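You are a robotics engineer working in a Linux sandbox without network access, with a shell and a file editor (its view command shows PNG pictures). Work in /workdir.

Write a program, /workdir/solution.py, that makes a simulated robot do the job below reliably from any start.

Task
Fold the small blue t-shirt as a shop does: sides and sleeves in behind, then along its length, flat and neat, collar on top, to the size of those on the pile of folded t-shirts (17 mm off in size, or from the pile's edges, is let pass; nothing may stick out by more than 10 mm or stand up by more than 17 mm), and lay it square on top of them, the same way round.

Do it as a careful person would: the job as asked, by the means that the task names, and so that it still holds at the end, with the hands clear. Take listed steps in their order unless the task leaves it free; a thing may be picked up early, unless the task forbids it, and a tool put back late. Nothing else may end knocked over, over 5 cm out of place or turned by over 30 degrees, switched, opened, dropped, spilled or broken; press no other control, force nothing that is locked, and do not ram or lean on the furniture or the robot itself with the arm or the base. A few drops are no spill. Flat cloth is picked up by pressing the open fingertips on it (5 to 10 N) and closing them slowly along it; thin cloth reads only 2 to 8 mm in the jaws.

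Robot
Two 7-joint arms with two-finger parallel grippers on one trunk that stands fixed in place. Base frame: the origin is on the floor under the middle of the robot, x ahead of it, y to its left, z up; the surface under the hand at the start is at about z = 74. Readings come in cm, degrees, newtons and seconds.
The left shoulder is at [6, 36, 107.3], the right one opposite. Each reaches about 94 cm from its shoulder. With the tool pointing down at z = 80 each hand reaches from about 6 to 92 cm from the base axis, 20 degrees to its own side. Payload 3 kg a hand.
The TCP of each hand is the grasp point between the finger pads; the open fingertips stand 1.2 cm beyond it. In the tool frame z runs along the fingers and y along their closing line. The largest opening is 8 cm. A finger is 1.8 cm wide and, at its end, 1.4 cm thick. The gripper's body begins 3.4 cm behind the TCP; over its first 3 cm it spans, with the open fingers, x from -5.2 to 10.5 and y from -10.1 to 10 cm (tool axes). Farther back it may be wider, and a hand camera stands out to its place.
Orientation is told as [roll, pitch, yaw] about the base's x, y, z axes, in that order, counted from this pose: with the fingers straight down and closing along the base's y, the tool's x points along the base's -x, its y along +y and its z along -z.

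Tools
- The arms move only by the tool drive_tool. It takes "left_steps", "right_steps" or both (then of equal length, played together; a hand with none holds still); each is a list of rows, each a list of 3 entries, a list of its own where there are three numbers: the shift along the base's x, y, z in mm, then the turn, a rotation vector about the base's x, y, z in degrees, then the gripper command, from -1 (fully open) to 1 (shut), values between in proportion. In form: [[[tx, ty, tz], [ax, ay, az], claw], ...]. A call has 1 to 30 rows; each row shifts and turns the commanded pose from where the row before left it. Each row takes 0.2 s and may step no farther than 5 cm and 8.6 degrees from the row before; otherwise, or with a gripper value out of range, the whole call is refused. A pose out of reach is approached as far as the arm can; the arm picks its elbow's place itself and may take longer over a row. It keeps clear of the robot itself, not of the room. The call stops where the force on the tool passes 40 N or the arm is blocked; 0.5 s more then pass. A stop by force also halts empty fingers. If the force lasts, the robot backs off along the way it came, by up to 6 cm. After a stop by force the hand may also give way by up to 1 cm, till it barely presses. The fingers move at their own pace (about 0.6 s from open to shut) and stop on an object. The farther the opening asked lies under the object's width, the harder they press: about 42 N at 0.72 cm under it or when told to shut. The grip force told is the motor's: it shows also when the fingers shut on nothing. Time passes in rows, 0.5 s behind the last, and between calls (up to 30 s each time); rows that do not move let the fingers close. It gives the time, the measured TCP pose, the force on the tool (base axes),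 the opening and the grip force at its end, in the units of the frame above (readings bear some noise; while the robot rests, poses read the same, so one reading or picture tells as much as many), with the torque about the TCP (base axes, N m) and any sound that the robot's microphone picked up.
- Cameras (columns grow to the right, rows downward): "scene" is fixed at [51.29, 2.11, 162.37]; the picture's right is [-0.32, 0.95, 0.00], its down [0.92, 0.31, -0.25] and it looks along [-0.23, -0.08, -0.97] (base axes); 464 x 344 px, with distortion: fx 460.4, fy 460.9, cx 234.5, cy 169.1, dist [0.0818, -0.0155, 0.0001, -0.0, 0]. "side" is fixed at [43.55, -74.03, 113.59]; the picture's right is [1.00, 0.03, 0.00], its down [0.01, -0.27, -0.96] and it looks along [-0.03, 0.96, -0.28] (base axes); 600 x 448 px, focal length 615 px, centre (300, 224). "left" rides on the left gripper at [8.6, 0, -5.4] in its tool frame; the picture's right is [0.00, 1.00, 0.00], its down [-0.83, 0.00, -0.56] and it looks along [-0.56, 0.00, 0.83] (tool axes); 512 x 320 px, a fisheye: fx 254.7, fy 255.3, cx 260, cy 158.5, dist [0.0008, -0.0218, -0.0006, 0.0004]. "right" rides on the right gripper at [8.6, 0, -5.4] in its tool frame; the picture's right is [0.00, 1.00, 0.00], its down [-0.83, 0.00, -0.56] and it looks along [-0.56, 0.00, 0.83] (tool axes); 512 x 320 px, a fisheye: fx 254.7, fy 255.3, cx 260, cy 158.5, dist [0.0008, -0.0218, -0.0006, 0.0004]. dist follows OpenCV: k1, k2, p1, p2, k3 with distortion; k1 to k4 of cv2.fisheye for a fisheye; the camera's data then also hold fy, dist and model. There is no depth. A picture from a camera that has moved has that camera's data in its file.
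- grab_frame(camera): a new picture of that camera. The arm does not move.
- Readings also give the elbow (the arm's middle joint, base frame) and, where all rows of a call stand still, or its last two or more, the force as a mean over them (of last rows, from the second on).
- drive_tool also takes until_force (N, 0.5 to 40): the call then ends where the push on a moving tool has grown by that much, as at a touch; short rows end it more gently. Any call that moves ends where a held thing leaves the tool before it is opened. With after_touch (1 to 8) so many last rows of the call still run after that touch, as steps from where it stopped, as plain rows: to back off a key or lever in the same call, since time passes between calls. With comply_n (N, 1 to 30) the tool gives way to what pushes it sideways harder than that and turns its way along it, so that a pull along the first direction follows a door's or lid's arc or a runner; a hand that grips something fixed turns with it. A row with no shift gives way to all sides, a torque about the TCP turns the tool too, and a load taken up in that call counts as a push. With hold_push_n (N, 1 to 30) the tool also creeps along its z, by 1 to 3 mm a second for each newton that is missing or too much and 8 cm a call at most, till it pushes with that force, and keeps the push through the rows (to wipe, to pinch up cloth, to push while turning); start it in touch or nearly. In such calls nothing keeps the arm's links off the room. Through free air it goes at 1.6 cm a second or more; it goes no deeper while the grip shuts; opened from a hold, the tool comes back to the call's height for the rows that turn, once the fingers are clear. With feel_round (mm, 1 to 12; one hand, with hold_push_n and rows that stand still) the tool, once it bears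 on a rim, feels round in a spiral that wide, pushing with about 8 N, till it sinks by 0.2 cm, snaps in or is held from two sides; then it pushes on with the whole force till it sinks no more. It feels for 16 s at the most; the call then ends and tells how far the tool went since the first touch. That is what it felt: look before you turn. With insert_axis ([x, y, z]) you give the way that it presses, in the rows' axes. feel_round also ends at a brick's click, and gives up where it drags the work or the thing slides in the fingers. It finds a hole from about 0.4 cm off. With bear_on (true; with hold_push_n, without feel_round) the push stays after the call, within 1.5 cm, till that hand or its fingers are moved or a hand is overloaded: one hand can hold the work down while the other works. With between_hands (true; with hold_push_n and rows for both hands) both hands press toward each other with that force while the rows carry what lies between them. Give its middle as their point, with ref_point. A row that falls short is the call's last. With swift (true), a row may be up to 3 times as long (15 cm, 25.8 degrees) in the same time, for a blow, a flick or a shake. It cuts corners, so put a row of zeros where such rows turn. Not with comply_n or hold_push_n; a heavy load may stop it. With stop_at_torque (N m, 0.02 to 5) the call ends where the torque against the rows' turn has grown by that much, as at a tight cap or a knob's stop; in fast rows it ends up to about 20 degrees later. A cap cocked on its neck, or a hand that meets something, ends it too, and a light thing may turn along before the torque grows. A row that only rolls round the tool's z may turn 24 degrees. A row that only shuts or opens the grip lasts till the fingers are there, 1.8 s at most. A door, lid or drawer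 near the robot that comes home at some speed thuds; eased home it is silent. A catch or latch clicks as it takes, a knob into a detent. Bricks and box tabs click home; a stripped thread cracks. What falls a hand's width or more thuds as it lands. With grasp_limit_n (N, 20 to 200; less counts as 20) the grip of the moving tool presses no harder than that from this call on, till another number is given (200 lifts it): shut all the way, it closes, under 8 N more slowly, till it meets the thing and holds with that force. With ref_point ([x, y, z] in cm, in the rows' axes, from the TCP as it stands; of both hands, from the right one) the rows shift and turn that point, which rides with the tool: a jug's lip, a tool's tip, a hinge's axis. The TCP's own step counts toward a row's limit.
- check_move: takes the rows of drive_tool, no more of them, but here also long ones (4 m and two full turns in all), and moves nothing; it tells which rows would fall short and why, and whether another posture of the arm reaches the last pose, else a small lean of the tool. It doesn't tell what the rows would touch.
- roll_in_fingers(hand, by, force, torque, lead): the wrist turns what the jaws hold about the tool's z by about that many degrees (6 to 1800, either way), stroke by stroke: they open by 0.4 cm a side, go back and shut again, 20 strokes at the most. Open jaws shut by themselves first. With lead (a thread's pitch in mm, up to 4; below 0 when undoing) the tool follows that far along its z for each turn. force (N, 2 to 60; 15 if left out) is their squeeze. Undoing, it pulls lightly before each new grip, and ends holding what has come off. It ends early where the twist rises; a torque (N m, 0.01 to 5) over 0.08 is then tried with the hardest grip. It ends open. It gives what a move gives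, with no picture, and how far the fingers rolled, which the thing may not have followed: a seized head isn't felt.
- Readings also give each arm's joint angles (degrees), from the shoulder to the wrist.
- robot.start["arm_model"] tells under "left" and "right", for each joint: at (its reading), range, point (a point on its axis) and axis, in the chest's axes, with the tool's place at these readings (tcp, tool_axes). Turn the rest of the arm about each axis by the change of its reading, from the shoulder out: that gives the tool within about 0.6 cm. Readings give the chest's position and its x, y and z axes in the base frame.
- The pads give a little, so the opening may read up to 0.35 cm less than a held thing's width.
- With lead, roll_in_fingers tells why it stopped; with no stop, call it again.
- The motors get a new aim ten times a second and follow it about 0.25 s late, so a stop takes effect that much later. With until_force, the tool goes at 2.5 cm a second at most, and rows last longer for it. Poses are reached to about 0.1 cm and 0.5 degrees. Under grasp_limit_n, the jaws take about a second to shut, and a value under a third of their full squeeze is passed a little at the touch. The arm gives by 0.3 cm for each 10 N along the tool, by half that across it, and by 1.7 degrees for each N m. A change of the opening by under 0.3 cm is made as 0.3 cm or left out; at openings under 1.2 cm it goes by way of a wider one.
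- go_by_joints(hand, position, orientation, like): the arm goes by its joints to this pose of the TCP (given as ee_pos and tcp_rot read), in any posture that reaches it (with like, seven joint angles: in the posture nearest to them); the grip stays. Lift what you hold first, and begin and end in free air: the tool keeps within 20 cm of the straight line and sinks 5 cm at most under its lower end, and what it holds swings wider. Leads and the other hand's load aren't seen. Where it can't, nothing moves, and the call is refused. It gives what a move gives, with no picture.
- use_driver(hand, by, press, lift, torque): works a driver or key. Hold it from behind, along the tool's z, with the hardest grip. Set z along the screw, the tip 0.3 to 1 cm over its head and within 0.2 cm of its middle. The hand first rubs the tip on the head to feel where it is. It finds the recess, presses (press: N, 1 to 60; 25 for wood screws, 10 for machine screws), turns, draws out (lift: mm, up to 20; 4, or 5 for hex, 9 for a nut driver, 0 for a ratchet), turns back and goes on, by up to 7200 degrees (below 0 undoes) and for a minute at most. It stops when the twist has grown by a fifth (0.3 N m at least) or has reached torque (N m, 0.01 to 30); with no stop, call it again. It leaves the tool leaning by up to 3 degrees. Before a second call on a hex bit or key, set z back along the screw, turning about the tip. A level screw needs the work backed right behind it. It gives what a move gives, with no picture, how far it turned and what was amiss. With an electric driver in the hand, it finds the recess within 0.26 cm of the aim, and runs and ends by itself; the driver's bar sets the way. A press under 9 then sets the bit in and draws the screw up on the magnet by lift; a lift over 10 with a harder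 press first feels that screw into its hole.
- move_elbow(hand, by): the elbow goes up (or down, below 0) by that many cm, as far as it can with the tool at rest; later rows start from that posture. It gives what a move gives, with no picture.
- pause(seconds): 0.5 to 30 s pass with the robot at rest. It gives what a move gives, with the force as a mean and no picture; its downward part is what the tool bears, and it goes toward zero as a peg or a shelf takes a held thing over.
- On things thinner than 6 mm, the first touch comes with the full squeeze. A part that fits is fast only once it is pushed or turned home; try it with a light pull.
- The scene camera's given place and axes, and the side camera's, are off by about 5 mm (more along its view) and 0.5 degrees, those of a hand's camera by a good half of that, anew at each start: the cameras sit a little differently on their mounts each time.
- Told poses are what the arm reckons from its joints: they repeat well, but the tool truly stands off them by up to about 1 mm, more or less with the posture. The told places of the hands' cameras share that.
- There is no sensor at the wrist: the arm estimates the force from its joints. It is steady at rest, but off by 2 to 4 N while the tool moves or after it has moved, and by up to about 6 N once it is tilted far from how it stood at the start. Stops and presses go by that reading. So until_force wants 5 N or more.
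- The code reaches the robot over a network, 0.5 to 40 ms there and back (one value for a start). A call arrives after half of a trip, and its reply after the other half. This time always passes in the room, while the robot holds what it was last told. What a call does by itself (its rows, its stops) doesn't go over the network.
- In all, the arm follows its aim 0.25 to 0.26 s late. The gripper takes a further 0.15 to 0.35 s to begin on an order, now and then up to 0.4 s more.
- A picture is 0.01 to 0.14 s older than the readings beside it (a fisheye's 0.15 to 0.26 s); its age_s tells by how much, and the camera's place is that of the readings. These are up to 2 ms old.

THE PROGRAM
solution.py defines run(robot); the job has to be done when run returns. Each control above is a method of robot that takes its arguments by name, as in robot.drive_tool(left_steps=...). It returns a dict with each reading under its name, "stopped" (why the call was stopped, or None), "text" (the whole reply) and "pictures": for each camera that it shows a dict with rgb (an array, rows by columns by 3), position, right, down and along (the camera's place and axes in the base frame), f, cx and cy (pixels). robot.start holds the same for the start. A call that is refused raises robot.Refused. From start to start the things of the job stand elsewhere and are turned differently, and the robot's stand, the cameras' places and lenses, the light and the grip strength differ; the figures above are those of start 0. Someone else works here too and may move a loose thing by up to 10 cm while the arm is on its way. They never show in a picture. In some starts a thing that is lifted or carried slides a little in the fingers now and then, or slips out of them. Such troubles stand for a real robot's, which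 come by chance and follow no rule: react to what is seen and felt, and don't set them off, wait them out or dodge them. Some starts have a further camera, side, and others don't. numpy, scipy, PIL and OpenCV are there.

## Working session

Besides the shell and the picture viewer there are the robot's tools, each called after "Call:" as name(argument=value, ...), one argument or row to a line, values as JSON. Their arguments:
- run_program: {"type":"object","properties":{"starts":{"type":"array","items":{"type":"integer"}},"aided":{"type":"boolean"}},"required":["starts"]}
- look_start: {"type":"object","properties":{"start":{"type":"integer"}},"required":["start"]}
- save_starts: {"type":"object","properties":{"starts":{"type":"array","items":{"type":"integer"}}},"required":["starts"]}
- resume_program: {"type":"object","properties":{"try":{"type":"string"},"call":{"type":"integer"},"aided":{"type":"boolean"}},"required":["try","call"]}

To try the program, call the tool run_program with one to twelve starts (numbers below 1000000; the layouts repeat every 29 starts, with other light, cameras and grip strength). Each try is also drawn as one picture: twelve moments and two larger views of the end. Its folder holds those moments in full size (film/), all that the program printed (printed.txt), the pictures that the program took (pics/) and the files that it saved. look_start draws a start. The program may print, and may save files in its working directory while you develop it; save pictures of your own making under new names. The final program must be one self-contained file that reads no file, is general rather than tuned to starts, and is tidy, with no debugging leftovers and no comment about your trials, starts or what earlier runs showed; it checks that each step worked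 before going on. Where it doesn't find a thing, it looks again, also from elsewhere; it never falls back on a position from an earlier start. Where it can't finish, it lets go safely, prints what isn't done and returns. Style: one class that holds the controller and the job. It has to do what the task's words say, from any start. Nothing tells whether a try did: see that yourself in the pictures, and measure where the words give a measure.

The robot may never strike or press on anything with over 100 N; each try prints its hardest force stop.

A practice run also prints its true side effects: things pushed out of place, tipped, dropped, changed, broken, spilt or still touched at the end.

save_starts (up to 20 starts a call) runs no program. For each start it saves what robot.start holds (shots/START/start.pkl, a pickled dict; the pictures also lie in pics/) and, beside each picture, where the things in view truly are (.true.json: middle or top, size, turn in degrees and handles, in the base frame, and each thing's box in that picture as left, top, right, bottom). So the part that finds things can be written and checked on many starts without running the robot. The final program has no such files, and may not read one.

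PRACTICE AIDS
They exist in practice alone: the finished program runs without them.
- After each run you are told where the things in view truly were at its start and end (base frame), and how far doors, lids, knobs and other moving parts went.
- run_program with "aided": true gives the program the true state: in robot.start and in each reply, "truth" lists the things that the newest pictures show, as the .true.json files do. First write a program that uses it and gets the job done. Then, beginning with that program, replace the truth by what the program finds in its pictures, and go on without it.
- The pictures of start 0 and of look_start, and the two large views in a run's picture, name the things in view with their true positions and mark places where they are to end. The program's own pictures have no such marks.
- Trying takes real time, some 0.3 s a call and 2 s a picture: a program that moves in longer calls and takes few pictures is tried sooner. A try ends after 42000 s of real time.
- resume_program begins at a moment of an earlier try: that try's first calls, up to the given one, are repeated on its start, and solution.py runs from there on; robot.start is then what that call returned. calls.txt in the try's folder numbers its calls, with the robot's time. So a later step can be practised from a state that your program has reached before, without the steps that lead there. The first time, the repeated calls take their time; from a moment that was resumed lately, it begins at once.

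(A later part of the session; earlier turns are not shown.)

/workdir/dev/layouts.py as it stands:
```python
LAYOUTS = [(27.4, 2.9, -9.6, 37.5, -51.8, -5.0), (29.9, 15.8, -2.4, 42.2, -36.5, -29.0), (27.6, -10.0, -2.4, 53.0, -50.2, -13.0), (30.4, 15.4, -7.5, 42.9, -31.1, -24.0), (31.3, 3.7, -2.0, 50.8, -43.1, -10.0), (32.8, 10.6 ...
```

```bash
cd /workdir && sed -n 420,700p solution.py
```

```text
        """Refine the shirt's frame on edge points; also gives the share of them that lie on its outline."""
        if len(points) < 100:
            return frame, 0.0
        shape, points = self.shape(), points[::max(1, len(points) // 800)]
        for scale in (1.5, 0.3):
            frame = least_squares(lambda f: self.outside(shape, self.to_local(f, points)), frame, loss="cauchy",
                                  f_scale=scale, max_nfev=25).x
        return frame, float(np.mean(np.abs(self.outside(shape, self.to_local(frame, points))) < 1.4))

    def nudge(self, points, site):
        """The shirt's frame, shifted so that it fits best round one site."""
        shape = self.shape()
        points = points[np.linalg.norm(points - site, axis=1) < 8]
        points = points[np.abs(self.outside(shape, self.to_local(self.shirt, points))) < 2]
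        if len(points) < 40:
            return self.shirt
        shift = least_squares(lambda d: np.append(self.outside(shape, self.to_local(self.shirt, points - d)), d), (0.01, 0.01),
                              loss="cauchy", f_scale=0.3, diff_step=0.1).x
        return self.shirt + np.append(shift, 0)

    @staticmethod
    def line(along, across):
        """Robust straight line across = offset + slope * along."""
        return least_squares(lambda p: p[0] + p[1] * along - across, (np.median(across), 0), loss="cauchy", f_scale=0.2).x

    def square_up(self, points, frame, start, end):
        """Centre a frame between the two folded sides; gives it with the width at both ends."""
        local = self.to_local(frame, points)
        local = local[(local[:, 0] > start + 2) & (local[:, 0] < end - 4) & (np.abs(np.abs(local[:, 1]) - 9.5) < 4.5)]
        sides = [local[local[:, 1] * side > 0] for side in (1, -1)]
        if min(len(side) for side in sides) < 30:
            raise self.Mishap("the folded sides are not seen")
        left, right = (self.line(*side.T) for side in sides)
        offset, slope = (left + right) / 2
        return self.moved(frame, 0, offset, np.degrees(np.arctan(slope))), [(left - right) @ (1, along) for along in (start, end)]

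    def contour(self, picture, colour, height):
        """The outer border of the largest patch of that colour."""
        cloth = cv2.morphologyEx(self.top_view(picture, colour, height)[0].astype(np.uint8), cv2.MORPH_CLOSE, np.ones((7, 7)))
        border = max(cv2.findContours(cloth, cv2.RETR_EXTERNAL, cv2.CHAIN_APPROX_NONE)[0], key=cv2.contourArea, default=None)
        if border is None or cv2.contourArea(border) * self.CELL ** 2 < 100:
            return None
        return np.column_stack([self.GRID_X[border[:, 0, 1]], self.GRID_Y[border[:, 0, 0]]]).astype(float)

    def box(self, points, heading):
        """Frame (middle, heading of the collar) and size (length, width) of a folded shirt."""
        middle, _, angle = cv2.minAreaRect(points.astype(np.float32))
        frame = np.array([*middle, angle + 90 * round((heading - angle) / 90)])
        frame, widths = self.square_up(points, frame, -10.5, 11.5)
        along, across = self.to_local(frame, points).T
        fold = np.median(along[(np.abs(across) < 6) & (along < 0)])
        collar = np.mean([along[(across * side > 0) & (along > 0)].max() for side in (1, -1)])
        return self.moved(frame, (fold + collar) / 2, 0), np.array([collar - fold, np.mean(widths)]) + self.CELL

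    def collar_heading(self, points):
        """The heading of a folded shirt's end with the neck opening."""
        middle, size, angle = cv2.minAreaRect(points.astype(np.float32))
        frame = np.array([*middle, angle + (90 if size[0] < size[1] else 0)])
        along, across = self.to_local(frame, points).T
        centre, horns = along[np.abs(across) < 1.5], along[np.abs(np.abs(across) - 5) < 1.5]
        if min(len(centre), len(horns)) == 0:
            return 0.0
        turned = horns.max() - centre.max() < centre.min() - horns.min()
        return (frame[2] + 180 * turned + 100) % 360 - 100

    # ------------------------------------------------------------------- finding

    def look_round(self):
        """Pictures of the whole table, first from the fixed cameras and then from each hand in three places."""
        yield self.look(*(camera for camera in self.robot.start["pictures"]))
        for x, y in ((55, 18), (50, 45), (72, 25)):
            self.travel(**{hand: self.viewpoint(hand, np.array([x, y * side, 0.0]), 0, 42) for hand, side in self.SIDE.items()})
            yield self.look(*self.HANDS)

    def locate_shirt(self, views=None):
        """Find the shirt anywhere on the table."""
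        views = views or []
        for pictures in self.look_round():
            views += self.shirt_views(pictures)
            self.shirt = self.search(views)
            if self.shirt is not None:
                return
        raise self.Trouble("the blue shirt is not seen")

    def view_shirt(self, far):
        """Views of the shirt from above by both hands, and its edge points in them."""
        self.travel(**{hand: self.viewpoint(hand, self.moved(self.shirt, 31 if hand == far else 16, 16 * side), 0, 36)
                       for hand, side in self.SIDE.items()})
        pictures = self.look(*self.HANDS)
        self.map_table(pictures)
        views = self.shirt_views(pictures)
        return views, np.vstack([self.edge_points(view) for view in views])

    def inspect_shirt(self, far):
        """Measure the shirt's frame, searching for it anew if it is not where it was."""
        for _ in range(self.TRIES):
            views, points = self.view_shirt(far)
            frame, match = self.fit(points, self.shirt)
            if match > 0.7:
                self.shirt = frame
                return
            self.locate_shirt(views)
        raise self.Trouble("the shirt does not lie in the expected shape")

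    def measure_folded(self, frame, colour, floor):
        """Frame and size of a folded shirt near a frame, from above by the right hand; also gives the picture."""
        for _ in range(self.TRIES):
            facing = frame - (0, 0, 180 * round(frame[2] / 180))
            self.travel(right=self.viewpoint("right", facing, floor + 1, 33))
            picture, = self.look("right")
            self.map_table([picture])
            points = self.contour(picture, colour, floor + 1)
            middle = self.sighting(colour, floor + 1) if points is None else cv2.minAreaRect(points.astype(np.float32))[0]
            if points is None or np.linalg.norm(middle - frame[:2]) > 4:
                frame = np.append(middle, frame[2])
                continue
            found, size = self.box(points, frame[2])
            if colour == "red" or size[1] > size[0] + 1:
                found, size = self.box(points, self.collar_heading(points))
            return found, size, picture
        raise self.Trouble(f"the folded {colour} shirt cannot be measured")

    def sighting(self, colour, height):
        """Roughly where a folded shirt lies."""
        for pictures in self.look_round():
            borders = [border for border in (self.contour(picture, colour, height) for picture in pictures) if border is not None]
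            if borders:
                return np.median([border.mean(axis=0) for border in borders], axis=0)
        raise self.Trouble(f"the folded {colour} shirt is not seen")

    def measure_pile(self):
        """Gives the pile's size; its rounded rim makes it look about a centimetre smaller than it is."""
        self.pile, size, _ = self.measure_folded(self.pile, "red", self.rise - 2)
        return size + 1.2

    def measure_packet(self):
        self.packet, self.size, picture = self.measure_folded(self.packet, "blue", self.floor_at(self.packet[:2]))
        return picture

    def beyond_packet(self, points):
        """How far points lie outside the packet's rectangle."""
        return (np.abs(self.to_local(self.packet, points)) - self.size / 2).max(axis=1)

    # --------------------------------------------------------------------- cloth

    def slide(self, frame, goals, sites, height):
        """Press open fingertips on the cloth at each hand's site and slide it through the goal frames."""
        def at(where, hand, above):
            along, across, yaw = sites[hand]
            return self.pose(self.to_base(where, (along, across)), height + above, where[2] + yaw, 8.0)

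        self.travel(**{hand: at(frame, hand, 7) for hand in sites})
        path = []
        for begin, end in zip([frame] + goals, goals):
            count = int(max(np.linalg.norm((end - begin)[:2]) / 3, abs(end[2] - begin[2]) / 7.5)) + 1
            path += list(np.linspace(begin, end, count + 1)[1:])
        self.move(**{hand: [at(frame, hand, above) for above in (2.5, 1.2, 0.6, 0.3, 0.1, 0, 0)]
                     + [at(where, hand, 0) for where in path]
                     + [at(path[-1], hand, above) for above in (0, 3.5, 8)] for hand in sites})

    def edge_grip(self, point, outward, bite, yaw, lean=3, splay=0):
        """The pose for pinching an edge: the outer finger, a little the lower one, comes down just beside it."""
        return self.pose(point + self.heading(outward) * (0.35 - bite / 2), 0, yaw, bite,
                         splay * self.heading(yaw) - lean * self.heading(outward))

    def pinch(self, grips, height):
        """Press the open fingertips down, sweep the edge in against the inner finger, and ease off for the squeeze."""
        self.move(**{hand: [self.changed(grip, up=height + above) for above in (5, 2.3, 1.2, 0.7, 0.4, 0.2, 0)]
                     for hand, grip in grips.items()})
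        paths = {}
        for hand, grip in grips.items():
            bite, inward = grip[6], self.heading(self.bearing(grip[4:6] - self.side_lean(grip)))
            paths[hand] = [self.changed(grip, inward * share * bite / 2, height if share < 1 else max(height, 0), opening)
                           for share, opening in ((0.1, 0.75 * bite), (0.4, 0.5 * bite), (0.7, 1.1), (1, 1.1), (1, 0))]
        self.move(**paths)

    def holds(self, hand):
        return self.state[hand + "_opening"] > 0.12

    def release(self, hands):
        self.move(**{hand: [self.changed(self.aim[hand], up=up, opening=3.0) for up in (0.4, 0.6, 1, 3, 9)] for hand in hands})

    def grasp(self, sight, hands, height):
        """Pinch where sight() gives grips for the free hands; a hand that misses looks and tries again, a little lower."""
        free = list(hands)
        for attempt in range(self.TRIES):
            grips = sight(free)
            self.pinch({hand: grips[hand] for hand in free}, height - 0.07 * attempt)
            free = [hand for hand in hands if not self.holds(hand) or self.state[hand + "_grasp_force"] < 2.5]
            if not free:
                return
            self.release(free)
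        raise self.Mishap("the cloth cannot be pinched")

    def turn_over(self, axis, arch, creases, heights, twists):
        """Swing the held edge over the crease in half an ellipse; if it slips out on the way up, lay it back."""
        paths = {hand: [] for hand in self.HANDS}
        for hand in self.HANDS:
            yaw, lean = self.aim[hand][3], self.side_lean(self.aim[hand])
            local = self.to_local(self.shirt, self.aim[hand])
            radius = local[axis] - creases[hand]
            for share in np.linspace(0, 1, 15):
                local[axis] = creases[hand] + radius * np.cos(np.pi * share)
                height = arch * abs(radius) * np.sin(np.pi * share) + 0.3 + (heights[hand] - 0.3) * share
                paths[hand].append(self.pose(self.to_base(self.shirt, local), height, yaw + twists[hand] * share, 0, lean))
        for first, last in ((1, 2), (3, 7)):
            self.move(**{hand: path[first:last + 1] for hand, path in paths.items()})
            if not all(self.holds(hand) for hand in self.HANDS):
                self.move(**{hand: path[last::-1] for hand, path in paths.items()})
                self.let_go({hand: self.bearing(path[0] - path[-1]) for hand, path in paths.items()})
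                raise self.Mishap("the cloth slipped out")
        self.move(**{hand: path[8:] for hand, path in paths.items()})

    def let_go(self, onward, sweep=4.2):
        """Open with the rear finger at rest, tip the held edge over with it, and rise."""
        steps = [(0.5, 0, 1.5), *((ahead, 0, 3) for ahead in np.arange(1.3, sweep - 0.5, 0.95)),
                 (sweep, 0.3, 3), (sweep + 0.6, 3, 3), (sweep - 1.5, 7, 3)]
        self.move(**{hand: [self.changed(self.aim[hand], ahead * self.heading(angle), up, opening)
                            for ahead, up, opening in steps] for hand, angle in onward.items()})

    # ------------------------------------------------------------------- folding

    def survey(self):
        """Find the shirt and the pile, and feel the heights of the table and the pile."""
        self.map_table([self.corrected(hand, self.robot.start["pictures"][hand]) for hand in self.HANDS])
        self.locate_shirt()
        self.pile = np.append(self.sighting("red", self.rise), 0)
        self.inspect_shirt("right")
        self.measure_pile()
        top = self.feel("right", self.pile[:2], self.table + self.rise) + 0.22
        self.table = self.feel("left", self.to_base(self.shirt, (20, 8)), self.table) - 0.3
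        self.rise = top - self.table
        self.length, self.width = self.measure_pile()
        self.inspect_shirt("right")
        hem = self.to_base(self.shirt, [(0, 16.6), (0, -16.6)])
        self.front = np.vstack([hem, self.to_base(self.pile, self.rectangle())])[:, 0].min()

    def better_place(self, outline, strain):
        """A frame near the shirt's that is easier to reach and off the pile and the table's front edge, if there is one."""
        def effort(move):
            return 11 + np.linalg.norm(move * (1, 1, 0.5))

        pivot, gap = self.moved(self.shirt, self.LENGTH / 2, 0), self.clearance(self.shirt, outline)
        least, best = 8 * strain(self.shirt) + (60 if gap < 2.5 else 0), None
        moves = np.stack(np.meshgrid(np.arange(-15, 16, 1.5), np.arange(-24, 25, 1.5), np.arange(-24, 25, 4)), -1).reshape(-1, 3)
        for move in sorted(moves, key=effort):
            if effort(move) > least:
                break
            goal = self.moved(pivot + move, -self.LENGTH / 2, 0)
            cost = effort(move) + 8 * strain(goal)
            if (cost < least and self.to_base(goal, outline)[:, 0].min() > self.front - 0.5
                    and self.clearance(goal, outline) > 3.2
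                    and self.clearance((self.shirt + goal) / 2, outline) > min(gap, 3) - 0.3):
                least, best = cost, goal
        return best

    def crowding(self, hand, frame, far, near):
        """How much too closely an arm that reaches for a far point passes the other hand; the straighter, the lower it is."""
        line = np.append(self.SHOULDER[hand][:2], self.bearing(self.to_base(frame, far) - self.SHOULDER[hand][:2]))
        passing = -self.SIDE[hand] * self.to_local(line, self.to_base(frame, near))[1]
        return max(0.6 * (self.span(hand, frame, *far) - 1.1 * passing - 64.5), 0)

    def make_room(self):
        """Slide the flat shirt, if need be, to where both hands can fold it."""
        def strain(frame):
            return max(self.to_base(frame, (34, 26))[1] - leftmost, 0) + sum(
                max(self.span(hand, frame, 34, -7 * side) - 79.5, 0) + max(31 - self.span(hand, frame, 2, 2 * side), 0)
                + self.crowding(hand, frame, (34, -7 * side), (2, -2 * side)) for hand, side in self.SIDE.items())

        leftmost = self.left_edge() - 17
        outline = self.trace(np.vstack([self.HALF_OUTLINE[1:7], self.HALF_OUTLINE[6:0:-1] * (1, -1)]))
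        for allowed in (0.5, 1.5, 1.5):
            goal = self.better_place(outline, strain)
            if goal is None or (strain(self.shirt) < allowed and self.clearance(self.shirt, outline) > 2):
                return
            lead = "left" if self.to_local(self.shirt, self.to_base(goal, (22, 0)))[1] > 0 else "right"
            side = self.SIDE[lead]
            self.slide(self.shirt, [goal], {lead: (32.5, 17.5 * side, 0), self.OTHER[lead]: (5, 9.5 * side, 0)}, 0.1)
            self.shirt = goal
            self.inspect_shirt("right")
```

```bash
cd /workdir && sed -n 700,975p solution.py
```

```text
    def fold_side(self, far):
        """Fold in the side of the hand `far`, which takes the sleeve while the other takes the hem."""
        side, near = self.SIDE[far], self.OTHER[far]
        sites = {far: self.SLEEVE, near: self.HEM}

        def grip(hand, frame):
            along, across, skew, bite, _ = sites[hand]
            yaw = frame[2] - side * skew
            return self.edge_grip(self.to_base(frame, (along, side * across)), yaw + side * 90, bite, yaw)

        def sight(hands):
            self.move(**{hand: [self.changed(grip(hand, self.shirt), up=10)] for hand in hands})
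            seen = {hand: self.edge_points(view) for hand, view in zip(hands, self.shirt_views(self.look(*hands)))}
            if len(hands) == 2:
                points = np.vstack(list(seen.values()))
                frame, match = self.fit(points[self.to_local(self.shirt, points)[:, 1] * side > -5], self.shirt)
                if match < 0.7 or np.linalg.norm((frame - self.shirt)[:2]) > 2.5:
                    raise self.Mishap("the shirt is not where it was")
                self.shirt = frame
            return {hand: grip(hand, self.nudge(seen[hand], grip(hand, self.shirt)[:2])) for hand in hands}

        if not self.folded:
            self.make_room()
        self.grasp(sight, self.HANDS, -0.1)
        skew = self.SLEEVE[2]
        self.turn_over(1, self.SIDE_ARCH, {hand: side * (self.width / 2 + site[4]) for hand, site in sites.items()},
                       {far: 1.4 + 0.4 * len(self.folded), near: 1.1 + 0.3 * len(self.folded)}, {far: 2 * side * skew, near: 0})
        self.let_go({far: self.shirt[2] - side * (90 - skew), near: self.shirt[2] - side * 90})
        self.move(**{far: [self.changed(self.aim[far], 18 * self.heading(self.shirt[2] + side * 90), 5)]})

    def side_is_in(self, hand):
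        """Whether that side lies folded in, with nothing sticking out."""
        points = self.view_shirt("left")[1]
        self.folded.add(hand)
        frame, match = self.fit(points, self.shirt)
        beyond = self.outside(self.shape(), self.to_local(frame, points))
        if match > 0.7 and np.percentile(beyond[beyond < 18], 98) < 2.6:
            self.shirt = frame
            return True
        self.folded.remove(hand)
        self.inspect_shirt(hand)
        return False

    def fold_length(self):
        """Take the shoulders and lay the collar half on the hem half."""
        across, bite, allowance, height = self.COLLAR

        def strain(frame):
            return max(27.5 - frame[0], 0) + sum(max(self.span(hand, frame, 41.2, across * side) - 76, 0)
                                                 + max(32.5 - self.span(hand, frame, 0, across * side), 0)
                                                 for hand, side in self.SIDE.items())

        def sight(hands):
            if len(hands) == 2:
                self.travel(**{hand: self.pose(self.to_base(self.shirt, (30, 15 * side)), 20, self.shirt[2] - 90 * side, bite)
                               for hand, side in self.SIDE.items()})
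                points = np.vstack([self.edge_points(view) for view in self.shirt_views(self.look(*hands))])
                frame, match = self.fit(points, self.shirt)
                if match < 0.65 or np.linalg.norm((frame - self.shirt)[:2]) > 3.5:
                    raise self.Mishap("the shirt is not where it was")
                self.shirt = self.square_up(points, frame, 0, self.LENGTH)[0]
                at_collar = self.nudge(points, self.to_base(self.shirt, (self.LENGTH, 0)))
                self.shirt = self.moved(self.shirt, self.to_local(self.shirt, at_collar)[0], 0)
            edge = np.interp(across - 0.9, *self.HALF_OUTLINE[8:4:-1, ::-1].T)
            return {hand: self.edge_grip(self.to_base(self.shirt, (edge, side * across)), self.shirt[2], bite,
                                         self.shirt[2] - 90 * side, 4, self.SPLAY[hand]) for hand, side in self.SIDE.items()}

        goal = self.better_place(self.rectangle() * (self.LENGTH / self.length, 1) + (self.LENGTH / 2, 0), strain)
        if goal is not None:
            # The arm that comes more from the side takes the far end, so that it does not pass over the other hand.
            far = max(self.HANDS, key=lambda hand: abs(self.to_local((self.shirt + goal) / 2, self.SHOULDER[hand])[1]))
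            sites = {hand: (33 if hand == far else 9, 2 * side, 0) for hand, side in self.SIDE.items()}
            self.slide(self.shirt, [goal], sites, 0.45)
            self.shirt = goal
        self.grasp(sight, self.HANDS, 0.05)
        self.shirt = self.moved(self.shirt, 0, -self.PULL_SHEAR, np.degrees(self.PULL_SHEAR / 40))
        crease = self.LENGTH - self.length - allowance
        self.turn_over(0, self.LENGTH_ARCH, *(dict.fromkeys(self.HANDS, value) for value in (crease, height, 0)))
        self.packet = self.moved(self.shirt, self.LENGTH - 1.5 * self.length - 1, 0, 180)
        self.let_go(dict.fromkeys(self.HANDS, self.shirt[2] + 180))
        self.move(**{hand: [self.changed(self.aim[hand], 20 * self.heading(self.shirt[2]) + (0, 4 * side), 10)]
                     for hand, side in self.SIDE.items()})
        self.raise_elbow("left")

    def length_is_folded(self):
        """Whether the shirt is a packet of about the pile's size."""
        if self.packet is None:
            self.inspect_shirt("left")
            return False
        self.travel(left=self.pose((66, min(self.packet[1] + 30, self.left_edge() - 24)), 26, 0, 4.0),
                    right=self.viewpoint("right", self.packet - (0, 0, 180), 1, 33))
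        self.measure_packet()
        if np.abs(self.size - (self.length, self.width)).max() > 2 * self.TOLERANCE:
            raise self.Trouble("the folded shirt measures %.1f by %.1f cm" % tuple(self.size))
        return True

    # ------------------------------------------------------------------ stacking

    def staging_place(self):
        """Where the packet has to lie for being drawn onto the pile in a gentle curve, clear of walls and edges."""
        axle, choices = (self.TRAIL - 10.5) * self.heading(self.DIAGONAL), []
        for bend in range(0, 66, 5):
            for distance in np.arange(20, 45, 0.5):
                rear = self.moved(self.pile, *(axle + distance * self.heading(self.DIAGONAL + bend / 2)), bend)
                frame = self.moved(rear, *-axle)
                if self.clearance(frame, self.rectangle()) > 3:
                    break
            for spare in np.arange(3, -2, -0.5):
                outline = self.to_base(frame, self.rectangle(spare))
                beside_pile = np.all(np.abs(self.to_local(self.pile, outline)) - 8 < (self.length / 2, self.width / 2), axis=1)
                if np.all(self.on_table(outline) | beside_pile) and self.span("right", frame, -3, 0) < 81:
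                    choices.append((max(bend - 15, 45 - 3 * bend) + 3 * (3 - spare) ** 2, frame))
        if not choices:
            raise self.Trouble("there is no room beside the pile")
        return min(choices, key=lambda choice: choice[0])[1]

    def way_past_pile(self, begin, goal):
        """Frames through which the packet gets to the goal without brushing the pile."""
        for detour in range(0, 21, 4):
            corner = goal + (0, detour, 0)
            if min(self.clearance(frame, self.rectangle()) for frame in np.linspace(begin, corner, 20)[5:]) > 2.2:
                return [corner, goal] if detour else [goal]
        return [goal]

    def slide_packet(self, goal):
        """Turn the packet round in the open and slide it to the goal, pressing harder if it stays behind."""
        height = 0.7
        for _ in range(self.TRIES + 1):
            if self.alike(self.packet, goal):
                return
            site, way = -3 if self.span("right", goal, 0, 0) > 78 else 0, self.way_past_pile(self.packet, goal)
            if abs(goal[2] - self.packet[2]) > 30:
                middle = self.packet + (max(0, self.front + 16 - self.packet[0]), 0, 0)
                while self.clearance(middle, np.zeros((1, 2))) < 18:
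                    middle += (0, 1, 0)
                site, way = 0, [middle, np.append(middle[:2], goal[2] + 0.02 * (goal[2] - middle[2]))]
            self.slide(self.packet, way, {"right": (site, 0, 0)}, height)
            self.packet = way[-1]
            self.measure_packet()
            if not self.alike(self.packet, way[-1]):
                height = max(height - 0.15, 0.3)
        raise self.Trouble("the folded shirt does not slide to the pile")

    def take_corner(self):
        """Pinch the right corner of the packet's fold, along its diagonal."""
        corner = self.to_base(self.packet, 0.4 - self.size / 2)
        diagonal = self.packet[2] + self.DIAGONAL
        grip, floor = self.edge_grip(corner, diagonal + 180, 4.2, diagonal - 90), self.floor_at(corner)

        def sight(hands):
            self.travel(right=self.changed(grip, up=floor + 11))
            points = self.contour(self.look("right")[0], "blue", floor + 1)
            near = [] if points is None else points[np.linalg.norm(points - corner, axis=1) < 6]
            if len(near) < 20 or np.percentile(np.abs(self.beyond_packet(near)), 70) > 1.8:
                raise self.Mishap("the folded shirt is not where it was")
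            return {"right": grip}

        self.grasp(sight, ["right"], floor + 0.55)

    def trailing_corner(self, track):
        """How far to the left of the track the far corner of the held packet lies."""
        grip = self.to_local(track, self.aim["right"])
        points = self.to_local(track, self.cells(self.top_view(self.look("right")[0], "blue", 0.7)[0])) - grip
        points = points[(np.abs(points[:, 1]) < 1.3 * points[:, 0]) & (points[:, 0] < 27)]
        if len(points) < 200:
            raise self.Mishap("the folded shirt does not follow")
        reach = points @ self.heading(15)
        return grip[1] + points[reach > np.percentile(reach, 99.7) - 1.2, 1].mean()

    def draw_onto_pile(self):
        """Draw the packet up by the held corner along the pile's diagonal, steering its far corner into line."""
        held = self.to_local(self.packet, self.aim["right"])
        # Close to its shoulder the hand leans inward, and so sets the corner down farther in.
        short = np.interp(self.span("right", self.pile, *held), (28, 32), (0.55, 0))
        track = self.moved(self.pile, *(held + self.PULL_AIM + short * self.heading(15)), self.DIAGONAL)
        (begin, aside), bend = self.to_local(track, self.aim["right"]), self.packet[2] - self.pile[2]
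        floor = self.floor_at(self.aim["right"][:2])

        def at(ahead, beside):
            height = min(floor + 2 + 3.3 * (begin - ahead), self.rise + self.PULL_HEIGHT, self.rise + 1.3 + 1.2 * ahead)
            yaw = track[2] - 90 + np.interp(ahead, (min(12, begin / 2), begin), (0, bend))
            return self.pose(self.to_base(track, (ahead, beside)), height, yaw, 0)

        def draw(path):
            self.move(right=path)
            self.packet = self.moved(np.append(path[-1][:2], self.pile[2]), *-held)
            if not self.holds("right"):
                raise self.Mishap("the folded shirt slipped out")

        ahead, axle, drift = begin, aside + self.TRAIL * self.heading(bend)[1], 0.0
        path = [at(ahead, aside)]
        for stop in [stop for stop in (24.5, 19.5, 14.5, 7) if stop < begin - 4]:
            left_over = np.exp((4 - ahead) / self.SETTLING)
            steer = np.clip(-drift - axle * left_over / (1 - left_over), -4.5, 4.5)
            way, step = np.linspace(ahead, stop, 6, retstep=True)
            for point, beside in zip(way[1:], np.interp(way[1:], (ahead - 3, ahead), (steer, aside))):
                axle -= (beside + drift - axle) * step / self.SETTLING
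                path.append(at(point, beside))
            draw(path)
            ahead, aside, path = stop, steer, []
            if stop > 10:
                seen = 0.72 * (self.trailing_corner(track) + np.dot(self.TAIL_OFFSET, (1, bend))) + 0.28 * aside
                drift, axle = drift + 1.3 * (seen - axle), seen
        draw(path + [at(share * ahead, aside * max(1.17 * share - 0.17, 0)) for share in (0.79, 0.57, 0.36, 0.14, 0)])
        self.let_go({"right": track[2] + 180}, 3.0)

    def lay_on_pile(self):
        """Bring the packet beside the pile and draw it up; one that lies well short of its place is drawn on."""
        offset = self.to_local(self.pile, self.packet)
        if self.clearance(self.packet, self.rectangle()) > 0.5:
            self.measure_pile()
            planned = self.pile
            self.slide_packet(self.staging_place())
            self.measure_pile()
            if not self.alike(self.pile, planned):
                raise self.Mishap("the pile is not where it was")
        elif offset.min() < -1 or offset @ self.heading(self.DIAGONAL) < 2:
            raise self.Trouble("it lies %.1f cm and %.0f degrees off" % (np.linalg.norm(offset), self.packet[2] - self.pile[2]))
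        self.take_corner()
        self.draw_onto_pile()

    def lies_on_pile(self):
        """Whether the packet lies square on the pile; red that shows beyond the pile's place means that it has shifted."""
        picture = self.measure_packet()
        red = self.to_local(self.pile, self.cells(self.top_view(picture, "red", self.rise - 1)[0]))
        beyond = red - np.clip(red, *np.outer((-0.5, 0.5), (self.length - 1, self.width - 1)))
        distance = np.linalg.norm(beyond, axis=1)
        beyond = beyond[(distance > 1) & (distance < 10)]
        if len(beyond) * self.CELL ** 2 > 8:
            self.pile = self.moved(self.pile, *np.percentile(beyond, (2, 98), axis=0).clip([[-10], [0]], [[0], [10]]).sum(axis=0))
        outline = self.to_local(self.pile, self.contour(picture, "blue", self.floor_at(self.packet[:2]) + 1))
        misfit = np.array([-outline.min(axis=0), outline.max(axis=0)]) - (self.length / 2, self.width / 2)
        return np.abs(misfit).max() < self.TOLERANCE and abs(self.packet[2] - self.pile[2]) < 6

    # ----------------------------------------------------------------------- job

    def carry_out(self, step, worked):
        """Do a step, and do it again for as long as the check says that it has not worked."""
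        for _ in range(self.TRIES):
            try:
                step()
            except self.Mishap as mishap:
                print("Looking again:", mishap)
                with suppress(self.Mishap):
                    self.let_down()
            if worked():
                return
        raise self.Trouble("it went wrong each time")

    def run(self):
        steps = [("finding the shirt and the pile", self.survey, lambda: self.front is not None),
                 ("folding the right side in", lambda: self.fold_side("right"), lambda: self.side_is_in("right")),
                 ("folding the left side in", lambda: self.fold_side("left"), lambda: self.side_is_in("left")),
                 ("folding the shirt along its length", self.fold_length, self.length_is_folded),
                 ("laying it square on the pile", self.lay_on_pile, self.lies_on_pile)]
        try:
            while steps:
                self.carry_out(*steps[0][1:])
                steps.pop(0)
            print("The shirt lies on the pile, folded to %.1f by %.1f cm; the pile measures %.1f by %.1f cm."
                  % (*self.size, self.length, self.width))
        except (self.Trouble, self.robot.Refused) as trouble:
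            print(f"Not done: {', '.join(step[0] for step in steps)} ({trouble}).")
            for hand in self.HANDS:
                self.resync(hand)
            with suppress(self.Trouble, self.robot.Refused):
                self.let_down()


def run(robot):
    ShirtFolder(robot).run()
```

```bash
cd /workdir && cat dev/endstats.py && python3 dev/endstats.py runs/044_* 2>&1 | tail -30
```

```text
# outline of the blue packet in the last right picture, in the true pile frame
import sys,glob,pickle,json,cv2,numpy as np
sys.path[:0]=['/workdir','/workdir/dev']
import src
exec(open('/workdir/dev/layouts.py').read())
np.set_printoptions(precision=1,suppress=True,linewidth=220,floatmode='fixed',sign='+')
F=src.ShirtFolder.__new__(src.ShirtFolder); F.table=74.0
def load(f):
    j=json.load(open(f[:-3]+'json')); return {**j,'rgb':cv2.imread(f)[...,::-1]}
out=[]
print('start  L   heading  left(fold,collar) right(fold,collar) fold collar | length width')
for d in sys.argv[1:]:
    n=int(d.rstrip('/').split('start')[-1]); P=np.array(LAYOUTS[n%29][3:])
    fs=sorted(glob.glob(d+'/*look_right.pkl'))
    p=pickle.load(open(fs[-1],'rb')) if fs else load(sorted(glob.glob(d+'/pics/*_right.png'))[-1])
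    pts=F.contour(p,'blue',5.2)
    try: fr,size=F.box(pts,P[2])
    except Exception: continue
    q=F.to_local(P,pts)
    if np.abs(q).max()>16: continue
    e=[]
    for side in (1,-1):
        for lo,hi in ((-10,-5),(3,8)):
            m=(q[:,0]>lo)&(q[:,0]<hi)&(q[:,1]*side>6); e.append(np.median(q[m,1])*side-9.45+.1)
    r=[fr[2]-P[2],*e,-np.percentile(q[:,0],1)-11.45+.1,q[:,0].max()-11.45+.1,size[0]-22.9,size[1]-18.9]
    out.append(r); print(n,'%2d'%(n%29),np.array(r))
out=np.array(out); print('mean  ',out.mean(0)); print('std   ',out.std(0))
start  L   heading  left(fold,collar) right(fold,collar) fold collar | length width
493  0 [+2.8 -0.5 +0.5 -0.6 -1.0 +0.1 -0.2 -0.7 -0.9]
494  1 [-3.0 -0.2 -0.4 -0.9 +0.1 -1.0 +0.5 -1.0 -0.6]
496  3 [-3.6 -0.3 -1.2 +0.8 +1.7 +0.5 -0.4 -0.5 +0.4]
497  4 [-0.9 +0.0 -0.1 -0.1 +0.4 +0.0 +1.1 +0.7 +0.1]
499  6 [+3.5 -0.2 +0.7 -0.1 -0.7 -0.7 +0.5 -0.4 -0.2]
503 10 [-2.2 +0.1 -0.5 -0.8 -0.3 -0.0 -0.8 -1.2 -1.0]
505 12 [+1.5 -0.7 -0.1 -0.0 +0.1 -0.5 +0.6 -0.4 -0.3]
506 13 [+1.4 +0.3 +0.6 -0.7 -1.0 -0.1 -0.9 -1.1 -0.5]
513 20 [+0.3 -0.2 +0.2 -0.2 -0.1 -1.2 +0.8 -0.7 -0.0]
514 21 [-0.3 -0.2 -0.2 -0.5 -0.3 -0.4 +0.3 -0.6 -0.6]
517 24 [+3.1 -0.4 +0.2 -0.0 -0.7 +0.3 -0.4 -0.7 -0.5]
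520 27 [+0.8 -0.4 -0.0 +0.1 +0.1 -0.3 +0.4 -0.2 -0.1]
mean   [+0.3 -0.2 -0.0 -0.3 -0.1 -0.3 +0.1 -0.6 -0.3]
std    [+2.3 +0.3 +0.5 +0.5 +0.7 +0.5 +0.6 +0.5 +0.4]
```

```bash
cd /workdir && for r in 035 036 038 042 043; do echo run $r; python3 dev/endstats.py runs/${r}_* 2>&1 | tail -15; done; cat dev/layouts.py | head -40
```

```text
run 035
start  L   heading  left(fold,collar) right(fold,collar) fold collar | length width
291  1 [-1.9 -0.4 -0.9 +0.8 +1.2 +0.7 -0.7 -0.5 +0.3]
293  3 [-0.1 -0.3 -0.4 +0.1 +0.0 +0.5 -1.1 -1.0 -0.2]
294  4 [-1.1 +0.3 -0.2 +0.2 +0.3 -0.3 +0.5 -0.4 +0.2]
295  5 [+2.2 -0.2 +0.2 +0.2 -0.3 -0.3 +0.1 -0.5 -0.2]
296  6 [-1.3 -0.6 -0.8 -0.2 +0.2 -0.7 +0.4 -0.8 -0.7]
298  8 [-4.7 -0.8 -1.1 +0.3 +1.9 -0.3 -0.0 -0.9 +0.4]
299  9 [+0.0 -0.7 -0.7 -0.1 -0.1 +0.2 -0.7 -0.8 -0.9]
300 10 [+0.1 -0.5 -0.3 -0.5 -0.2 +0.8 -1.5 -0.9 -0.8]
301 11 [-1.0 -0.1 -0.3 +0.4 +0.8 +0.4 -0.2 -0.4 +0.3]
304 14 [-0.5 -0.3 -0.2 -0.4 +0.1 -0.3 -0.8 -1.3 -0.3]
305 15 [-1.1 -0.2 -0.3 -0.1 +0.3 -0.2 -0.2 -0.7 -0.2]
307 17 [+1.0 +0.2 +0.2 -0.6 -0.9 -0.7 +0.0 -1.1 -0.6]
mean   [-0.7 -0.3 -0.4 +0.0 +0.3 -0.0 -0.4 -0.8 -0.2]
std    [+1.6 +0.3 +0.4 +0.4 +0.7 +0.5 +0.6 +0.3 +0.4]
run 036
start  L   heading  left(fold,collar) right(fold,collar) fold collar | length width
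310 20 [+3.9 -0.2 +0.5 +0.3 -0.5 +1.0 -1.6 -1.2 +0.1]
312 22 [+0.1 -0.4 -0.7 +0.5 +0.2 -0.6 +0.1 -1.1 -0.4]
313 23 [-0.4 +0.3 +0.4 -0.9 -0.5 -0.4 -0.0 -1.2 -0.4]
316 26 [+1.7 -0.0 +0.2 -1.0 -1.1 -1.1 +0.6 -1.1 -0.9]
318 28 [-3.1 -0.1 -0.7 -0.4 +0.4 -0.2 -0.3 -1.3 -0.3]
319  0 [+3.0 +1.0 +1.6 -0.1 -0.8 +0.5 +0.5 +0.2 +0.7]
321  2 [-0.8 +0.0 -0.0 -0.9 -0.2 -0.8 +0.3 -0.7 -0.3]
326  7 [+1.9 +0.0 +0.4 +0.2 -0.3 +0.3 +0.4 -0.1 +0.2]
337 18 [+0.9 -0.1 +0.0 +0.4 +0.3 +0.7 +0.2 +0.2 +0.3]
338 19 [+1.8 -0.5 -0.1 +0.1 -0.3 +0.3 -1.1 -1.3 -0.5]
344 25 [+1.7 +0.5 +0.9 -0.7 -1.0 +0.3 +0.0 -0.2 -0.3]
346 27 [+1.2 +0.2 +0.4 -0.9 -0.7 -0.9 +0.7 -0.5 -0.5]
mean   [+1.0 +0.1 +0.2 -0.3 -0.4 -0.1 -0.0 -0.7 -0.2]
std    [+1.8 +0.4 +0.6 +0.6 +0.5 +0.7 +0.7 +0.6 +0.4]
run 038
start  L   heading  left(fold,collar) right(fold,collar) fold collar | length width
407  1 [+5.3 -0.6 +0.3 +0.9 -0.2 +1.1 -0.7 -0.1 +0.4]
409  3 [+0.2 -0.8 -0.8 +0.1 -0.0 +0.9 -1.5 -1.0 -0.8]
410  4 [-1.3 -0.1 -0.7 +0.1 +0.4 +0.9 -0.8 -0.4 -0.4]
411  5 [+3.4 -0.2 +0.7 -0.3 -0.9 -0.4 +0.0 -0.8 -0.3]
412  6 [-0.5 +0.2 +0.1 +0.6 +0.7 +0.2 +0.4 +0.4 +0.8]
414  8 [+0.5 +0.2 +0.2 -0.2 -0.3 +0.8 -0.7 -0.1 -0.1]
415  9 [+0.8 -1.2 -1.2 +0.6 +0.3 +0.8 -0.9 -0.4 -0.8]
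416 10 [-0.3 -1.1 -0.7 -0.2 +0.4 +0.2 -1.0 -1.2 -0.9]
417 11 [+2.6 -0.6 +0.0 -0.0 -0.4 +0.4 -0.9 -1.1 -0.6]
418 12 [+1.9 +0.2 +0.6 -0.0 -0.3 +0.0 +0.2 -0.0 +0.0]
419 13 [+4.8 -0.8 +0.4 -0.9 -1.7 +1.0 -1.0 -1.2 -1.5]
420 14 [-0.3 -0.1 +0.0 +0.6 +0.9 +0.4 -0.2 -0.4 +0.9]
mean   [+1.4 -0.4 -0.1 +0.1 -0.1 +0.5 -0.6 -0.5 -0.3]
std    [+2.1 +0.5 +0.6 +0.5 +0.7 +0.4 +0.5 +0.5 +0.7]
run 042
start  L   heading  left(fold,collar) right(fold,collar) fold collar | length width
421 15 [+1.1 -0.0 +0.0 -0.6 -0.7 -0.4 +0.1 -0.5 -0.7]
422 16 [+2.1 -0.7 -0.1 +0.1 -0.0 -0.5 +0.3 -0.9 -0.4]
423 17 [+3.1 -1.1 -0.2 +0.3 -0.0 -0.4 +0.2 -0.5 -0.6]
427 21 [+3.6 -0.4 +0.4 -0.2 -0.9 +0.3 -0.2 -1.0 -0.5]
430 24 [+0.3 +0.2 +0.2 +0.3 +0.3 -0.1 +0.6 +0.3 +0.5]
435  0 [-0.1 -1.0 -0.8 -0.3 -0.1 -0.9 -0.1 -1.3 -1.0]
437  2 [+2.5 -0.6 +0.1 -0.3 -0.7 -0.1 +0.1 -0.3 -0.6]
441  6 [+1.3 -0.4 -0.1 -0.0 -0.3 -0.6 -0.2 -1.4 -0.4]
442  7 [+3.3 -0.2 +0.5 +0.2 -0.6 +0.4 -0.3 -0.1 -0.2]
448 13 [+0.2 -0.1 +0.1 -0.3 -0.2 +0.0 +0.0 -0.3 -0.3]
455 20 [+4.0 -0.6 +0.4 +0.1 -0.8 +0.2 -0.5 -0.7 -0.4]
460 25 [+0.2 +0.0 +0.3 -0.8 -0.6 -0.2 +0.8 -0.0 -0.6]
mean   [+1.8 -0.4 +0.1 -0.1 -0.4 -0.2 +0.1 -0.6 -0.4]
std    [+1.4 +0.4 +0.3 +0.3 +0.4 +0.4 +0.3 +0.5 +0.4]
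run 043
start  L   heading  left(fold,collar) right(fold,collar) fold collar | length width
465  1 [-2.5 -1.3 -1.8 +0.1 +1.0 +0.5 -1.2 -1.4 -1.2]
467  3 [+0.3 -1.1 -1.1 +1.0 +1.0 +0.6 -0.2 -0.2 -0.2]
472  8 [-0.6 +0.9 +0.4 -0.4 -0.5 -0.8 +0.3 -0.9 +0.1]
473  9 [+0.3 +0.0 +0.1 +0.0 +0.2 -0.3 +0.7 -0.0 +0.3]
474 10 [+0.5 -0.3 -0.2 -0.1 -0.0 -0.6 -0.0 -0.9 -0.2]
482 18 [-1.8 -0.6 -0.9 +0.3 +0.9 -0.6 +0.5 -0.9 -0.2]
483 19 [-1.3 -0.8 -1.0 +0.4 +0.7 -0.6 +0.4 -0.8 -0.4]
486 22 [+1.7 -0.7 -0.3 +0.0 -0.2 -0.6 +0.2 -1.0 -0.6]
487 23 [+1.7 -1.2 -0.6 -0.3 -0.3 +0.2 -0.7 -0.7 -1.2]
490 26 [+2.9 -0.4 +0.4 +0.1 -0.3 +0.6 +0.4 +0.3 -0.0]
491 27 [+2.6 -0.6 +0.3 -0.3 -0.3 -0.5 +0.9 -0.3 -0.3]
492 28 [+0.9 -0.1 +0.1 +0.3 +0.3 -0.3 +0.1 -0.4 +0.3]
mean   [+0.4 -0.5 -0.4 +0.1 +0.2 -0.2 +0.1 -0.6 -0.3]
std    [+1.6 +0.6 +0.7 +0.4 +0.5 +0.5 +0.6 +0.5 +0.5]
LAYOUTS = [(27.4, 2.9, -9.6, 37.5, -51.8, -5.0), (29.9, 15.8, -2.4, 42.2, -36.5, -29.0), (27.6, -10.0, -2.4, 53.0, -50.2, -13.0), (30.4, 15.4, -7.5, 42.9, -31.1, -24.0), (31.3, 3.7, -2.0, 50.8, -43.1, -10.0), (32.8, 10.6, 2.6, 51.0, -31.2, 18.0), (30.4, 12.5, -14.3, 53.9, -33.4, 28.0), (37.5, 12.6, 11.7, 59.4, -35.4, -31.0), (34.4, -1.3, -1.6, 54.1, -39.0, 26.0), (25.6, -8.6, 7.1, 44.1, -41.2, -5.0), (29.1, 8.6, 1.8, 40.0, -41.6, -1.0), (29.8, 17.6, -16.0, 49.8, -40.1, -21.0), (25.9, 7.9, 12.1, 50.1, -36.8, 11.0), (27.3, 20.3, -7.9, 38.6, -29.9, 11.0), (32.7, -5.0, -1.4, 46.3, -40.3, -11.0), (33.9, -1.8, 6.5, 44.4, -49.2, 28.0), (26.4, -3.0, -8.1, 48.4, -56.6, -1.0), (26.2, -5.5, 1.9, 45.8, -50.6, -23.0), (34.0, 8.3, 0.3, 59.5, -39.7, -14.0), (37.3, 5.7, -1.0, 62.0, -37.5, 6.0), (24.2, 1.2, 0.3, 39.1, -43.6, -7.0), (32.8, 9.7, -13.2, 55.3, -45.4, 12.0), (33.0, 4.6, -3.8, 48.0, -40.6, 16.0), (23.2, -7.2, 2.2, 52.7, -48.4, 15.0), (20.1, 6.7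, 0.2, 51.4, -38.6, 34.0), (31.7, 7.9, -21.1, 51.5, -50.7, 6.0), (35.4, 1.3, -0.8, 57.0, -43.8, -2.0), (36.0, 14.2, 3.1, 61.4, -34.7, 2.0), (23.9, -3.6, 6.7, 45.5, -37.0, -1.0)]
```

```bash
cd /workdir && ls runs/044_start496 runs/044_start496/pics runs/044_start496/film; cat runs/044_start496/printed.txt; tail -25 runs/044_start496/calls.txt | cut -c1-260; ls dev
```

```text
runs/044_start496:
calls.txt
film
film.png
pics
printed.txt
solution.py

runs/044_start496/film:
00_0s.png
01_1s.png
02_12s.png
03_36s.png
04_50s.png
05_66s.png
06_78s.png
07_91s.png
08_106s.png
09_135s.png
10_151s.png
11_160s.png

runs/044_start496/pics:
000_left.json
000_left.png
000_right.json
000_right.png
000_scene.json
000_scene.png
000_side.json
000_side.png
001_scene.json
001_scene.png
002_right.json
002_right.png
003_left.json
003_left.png
004_side.json
004_side.png
005_scene.json
005_scene.png
006_right.json
006_right.png
007_left.json
007_left.png
008_side.json
008_side.png
010_left.json
010_left.png
011_right.json
011_right.png
013_right.json
013_right.png
026_right.json
026_right.png
029_left.json
029_left.png
030_right.json
030_right.png
032_left.json
032_left.png
033_right.json
033_right.png
044_left.json
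044_left.png
045_right.json
045_right.png
048_left.json
048_left.png
049_right.json
049_right.png
061_left.json
061_left.png
062_right.json
062_right.png
067_left.json
067_left.png
068_right.json
068_right.png
082_right.json
082_right.png
084_right.json
084_right.png
091_right.json
091_right.png
096_right.json
096_right.png
098_right.json
098_right.png
100_right.json
100_right.png
105_right.json
105_right.png
107_right.json
107_right.png
110_right.json
110_right.png
116_right.json
116_right.png
The shirt lies on the pile, folded to 22.4 by 19.4 cm; the pile measures 23.3 by 19.3 cm.
71 123.9 s drive_tool
72 125.8 s drive_tool
73 127.5 s drive_tool
74 127.5 s grab_frame
75 129.3 s drive_tool
76 134.9 s drive_tool
77 136.6 s drive_tool
78 136.6 s grab_frame
79 139.0 s drive_tool
80 139.0 s grab_frame
81 141.2 s drive_tool
82 141.2 s grab_frame
83 143.3 s drive_tool
84 146.2 s drive_tool
85 148.4 s drive_tool
86 148.4 s grab_frame
87 149.9 s drive_tool
88 149.9 s grab_frame
89 151.4 s drive_tool
90 151.4 s grab_frame
91 153.0 s drive_tool
92 154.5 s drive_tool
93 156.5 s drive_tool
94 160.0 s drive_tool
95 160.1 s grab_frame
armfit.py
base.py
cam.py
cstat.py
drag.py
e1.py
e2.py
e3.py
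ed.py
edit6.py
edit6b.py
ends.py
ends.txt
ends_old.txt
ends_v10.txt
ends_v11.txt
ends_v12.txt
endstats.py
endview.py
gapat.py
jl.py
jl2.py
layouts.py
lenfold.py
mock.py
mockdev.py
mockrand.py
mont.py
nearpile.py
om.py
par.py
rbase.py
rear.py
sidecrop.py
skew.py
sleeves.py
src_v1.py
src_v10.py
src_v11.py
src_v12.py
src_v13.py
src_v2.py
src_v3.py
src_v4.py
src_v5.py
src_v6.py
src_v8.py
src_v9.py
t1.py
t2.py
t3.py
t4.py
tail.py
tails.py
tmpl.py
v.py
var.py
wallgap.py
walls.py
watch.sh
wbtest.py
wbtest2.py
wbview.py
x1.py
x10.py
x11.py
x2.py
x3.py
x4.py
x5.py
x6.py
x7.py
x8.py
x9.py
xbase.py
xres.py
```

```bash
cd /workdir && tail -n 14 dev/ends_v12.txt | cut -c1-300; echo; cat dev/ends.py | head -30; echo; cat dev/sidecrop.py; python3 -c "
import cv2,glob
for f in ['runs/044_start496/film.png']+sorted(glob.glob('runs/044_start496/film/*'))[-1:]: print(f,cv2.imread(f).shape)"; ls runs/044_*/pics/000_side.png
```

```text
465 40.8 -36.8 50.5 -42.1 49.0 -40.4 47.3 -42.3
467 41.6 -31.4 52.1 -35.8 49.9 -33.2 47.2 -36.8
472 53.9 -38.9 64.5 -34.2 60.7 -33.7 62.1 -37.7
473 43.9 -41.0 55.6 -42.1 52.0 -39.1 51.7 -43.1
474 39.2 -41.3 50.4 -41.7 48.2 -39.1 47.8 -43.3
482 59.3 -39.8 70.2 -42.6 68.1 -39.9 65.6 -44.0
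483 61.3 -38.2 72.4 -36.6 69.9 -36.3 69.6 -39.6
486 47.7 -40.7 58.5 -37.0 56.0 -36.4 56.3 -41.3
487 51.7 -48.4 62.1 -45.0 59.7 -44.4 60.6 -47.4
490 56.0 -43.5 67.8 -43.7 63.8 -41.0 63.6 -45.1
491 60.7 -34.6 72.2 -34.5 68.7 -31.1 68.8 -34.0
492 44.8 -37.0 55.9 -37.8 53.7 -35.3 52.8 -37.6

import numpy as np
exec(open('/workdir/dev/layouts.py').read())
np.set_printoptions(precision=1,suppress=True,linewidth=220,floatmode='fixed',sign='+')
def R(a): a=np.radians(a); return np.array([[np.cos(a),-np.sin(a)],[np.sin(a),np.cos(a)]])
out=[]
for r in np.loadtxt('/workdir/dev/ends.txt'):
    P=np.array(LAYOUTS[int(r[0])%29][3:]); q=(r[1:].reshape(4,2)-P[:2])@R(P[2])
    g=P[:2]+R(P[2])@(-8,-7); out.append((np.linalg.norm(g-(6,-36)),int(r[0]),P,q))
for d,n,P,q in sorted(out,key=lambda o:o[0]): print(n,'d %.0f'%d,P,'com',q[0],'neck',q[1],'hem',q[2],q[3],'hemmid %+.1f'%q[2:,1].mean())
Q=np.array([o[3] for o in out]); print(Q.mean(0).ravel(),Q.std(0).ravel())

import sys,glob,pickle,cv2,numpy as np
sys.path[:0]=['/workdir']
import src
exec(open('/workdir/dev/layouts.py').read())
ims=[]
for d in sys.argv[1:]:
    n=int(d.split('start')[-1]); P=np.array(LAYOUTS[n%29][3:]); f=glob.glob(d+'/*end_side.pkl')
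    if not f: continue
    p=pickle.load(open(f[0],'rb')); u,v=src.ShirtFolder.project(p,*np.float32([P[0],P[1],78])); u,v=float(u),float(v)
    dist=np.linalg.norm(np.array(p['position'])-(P[0],P[1],78)); r=17*p['f']/dist
    im=cv2.warpAffine(np.ascontiguousarray(p['rgb'][...,::-1]),np.array([[r/260,0,u-r],[0,r/260,v-r*.7]]),(520,364),flags=cv2.INTER_CUBIC|cv2.WARP_INVERSE_MAP)
    cv2.putText(im,str(n),(5,18),0,.6,(255,255,255),2); ims.append(im)
while len(ims)%3: ims.append(ims[0]*0)
cv2.imwrite('/tmp/m.png',np.vstack([np.hstack(ims[i:i+3]) for i in range(0,len(ims),3)]))
runs/044_start496/film.png (1000, 1280, 3)
runs/044_start496/film/11_160s.png (400, 640, 3)
runs/044_start493/pics/000_side.png
runs/044_start494/pics/000_side.png
runs/044_start496/pics/000_side.png
runs/044_start497/pics/000_side.png
runs/044_start499/pics/000_side.png
runs/044_start503/pics/000_side.png
runs/044_start505/pics/000_side.png
runs/044_start506/pics/000_side.png
runs/044_start513/pics/000_side.png
runs/044_start514/pics/000_side.png
runs/044_start517/pics/000_side.png
runs/044_start520/pics/000_side.png
```

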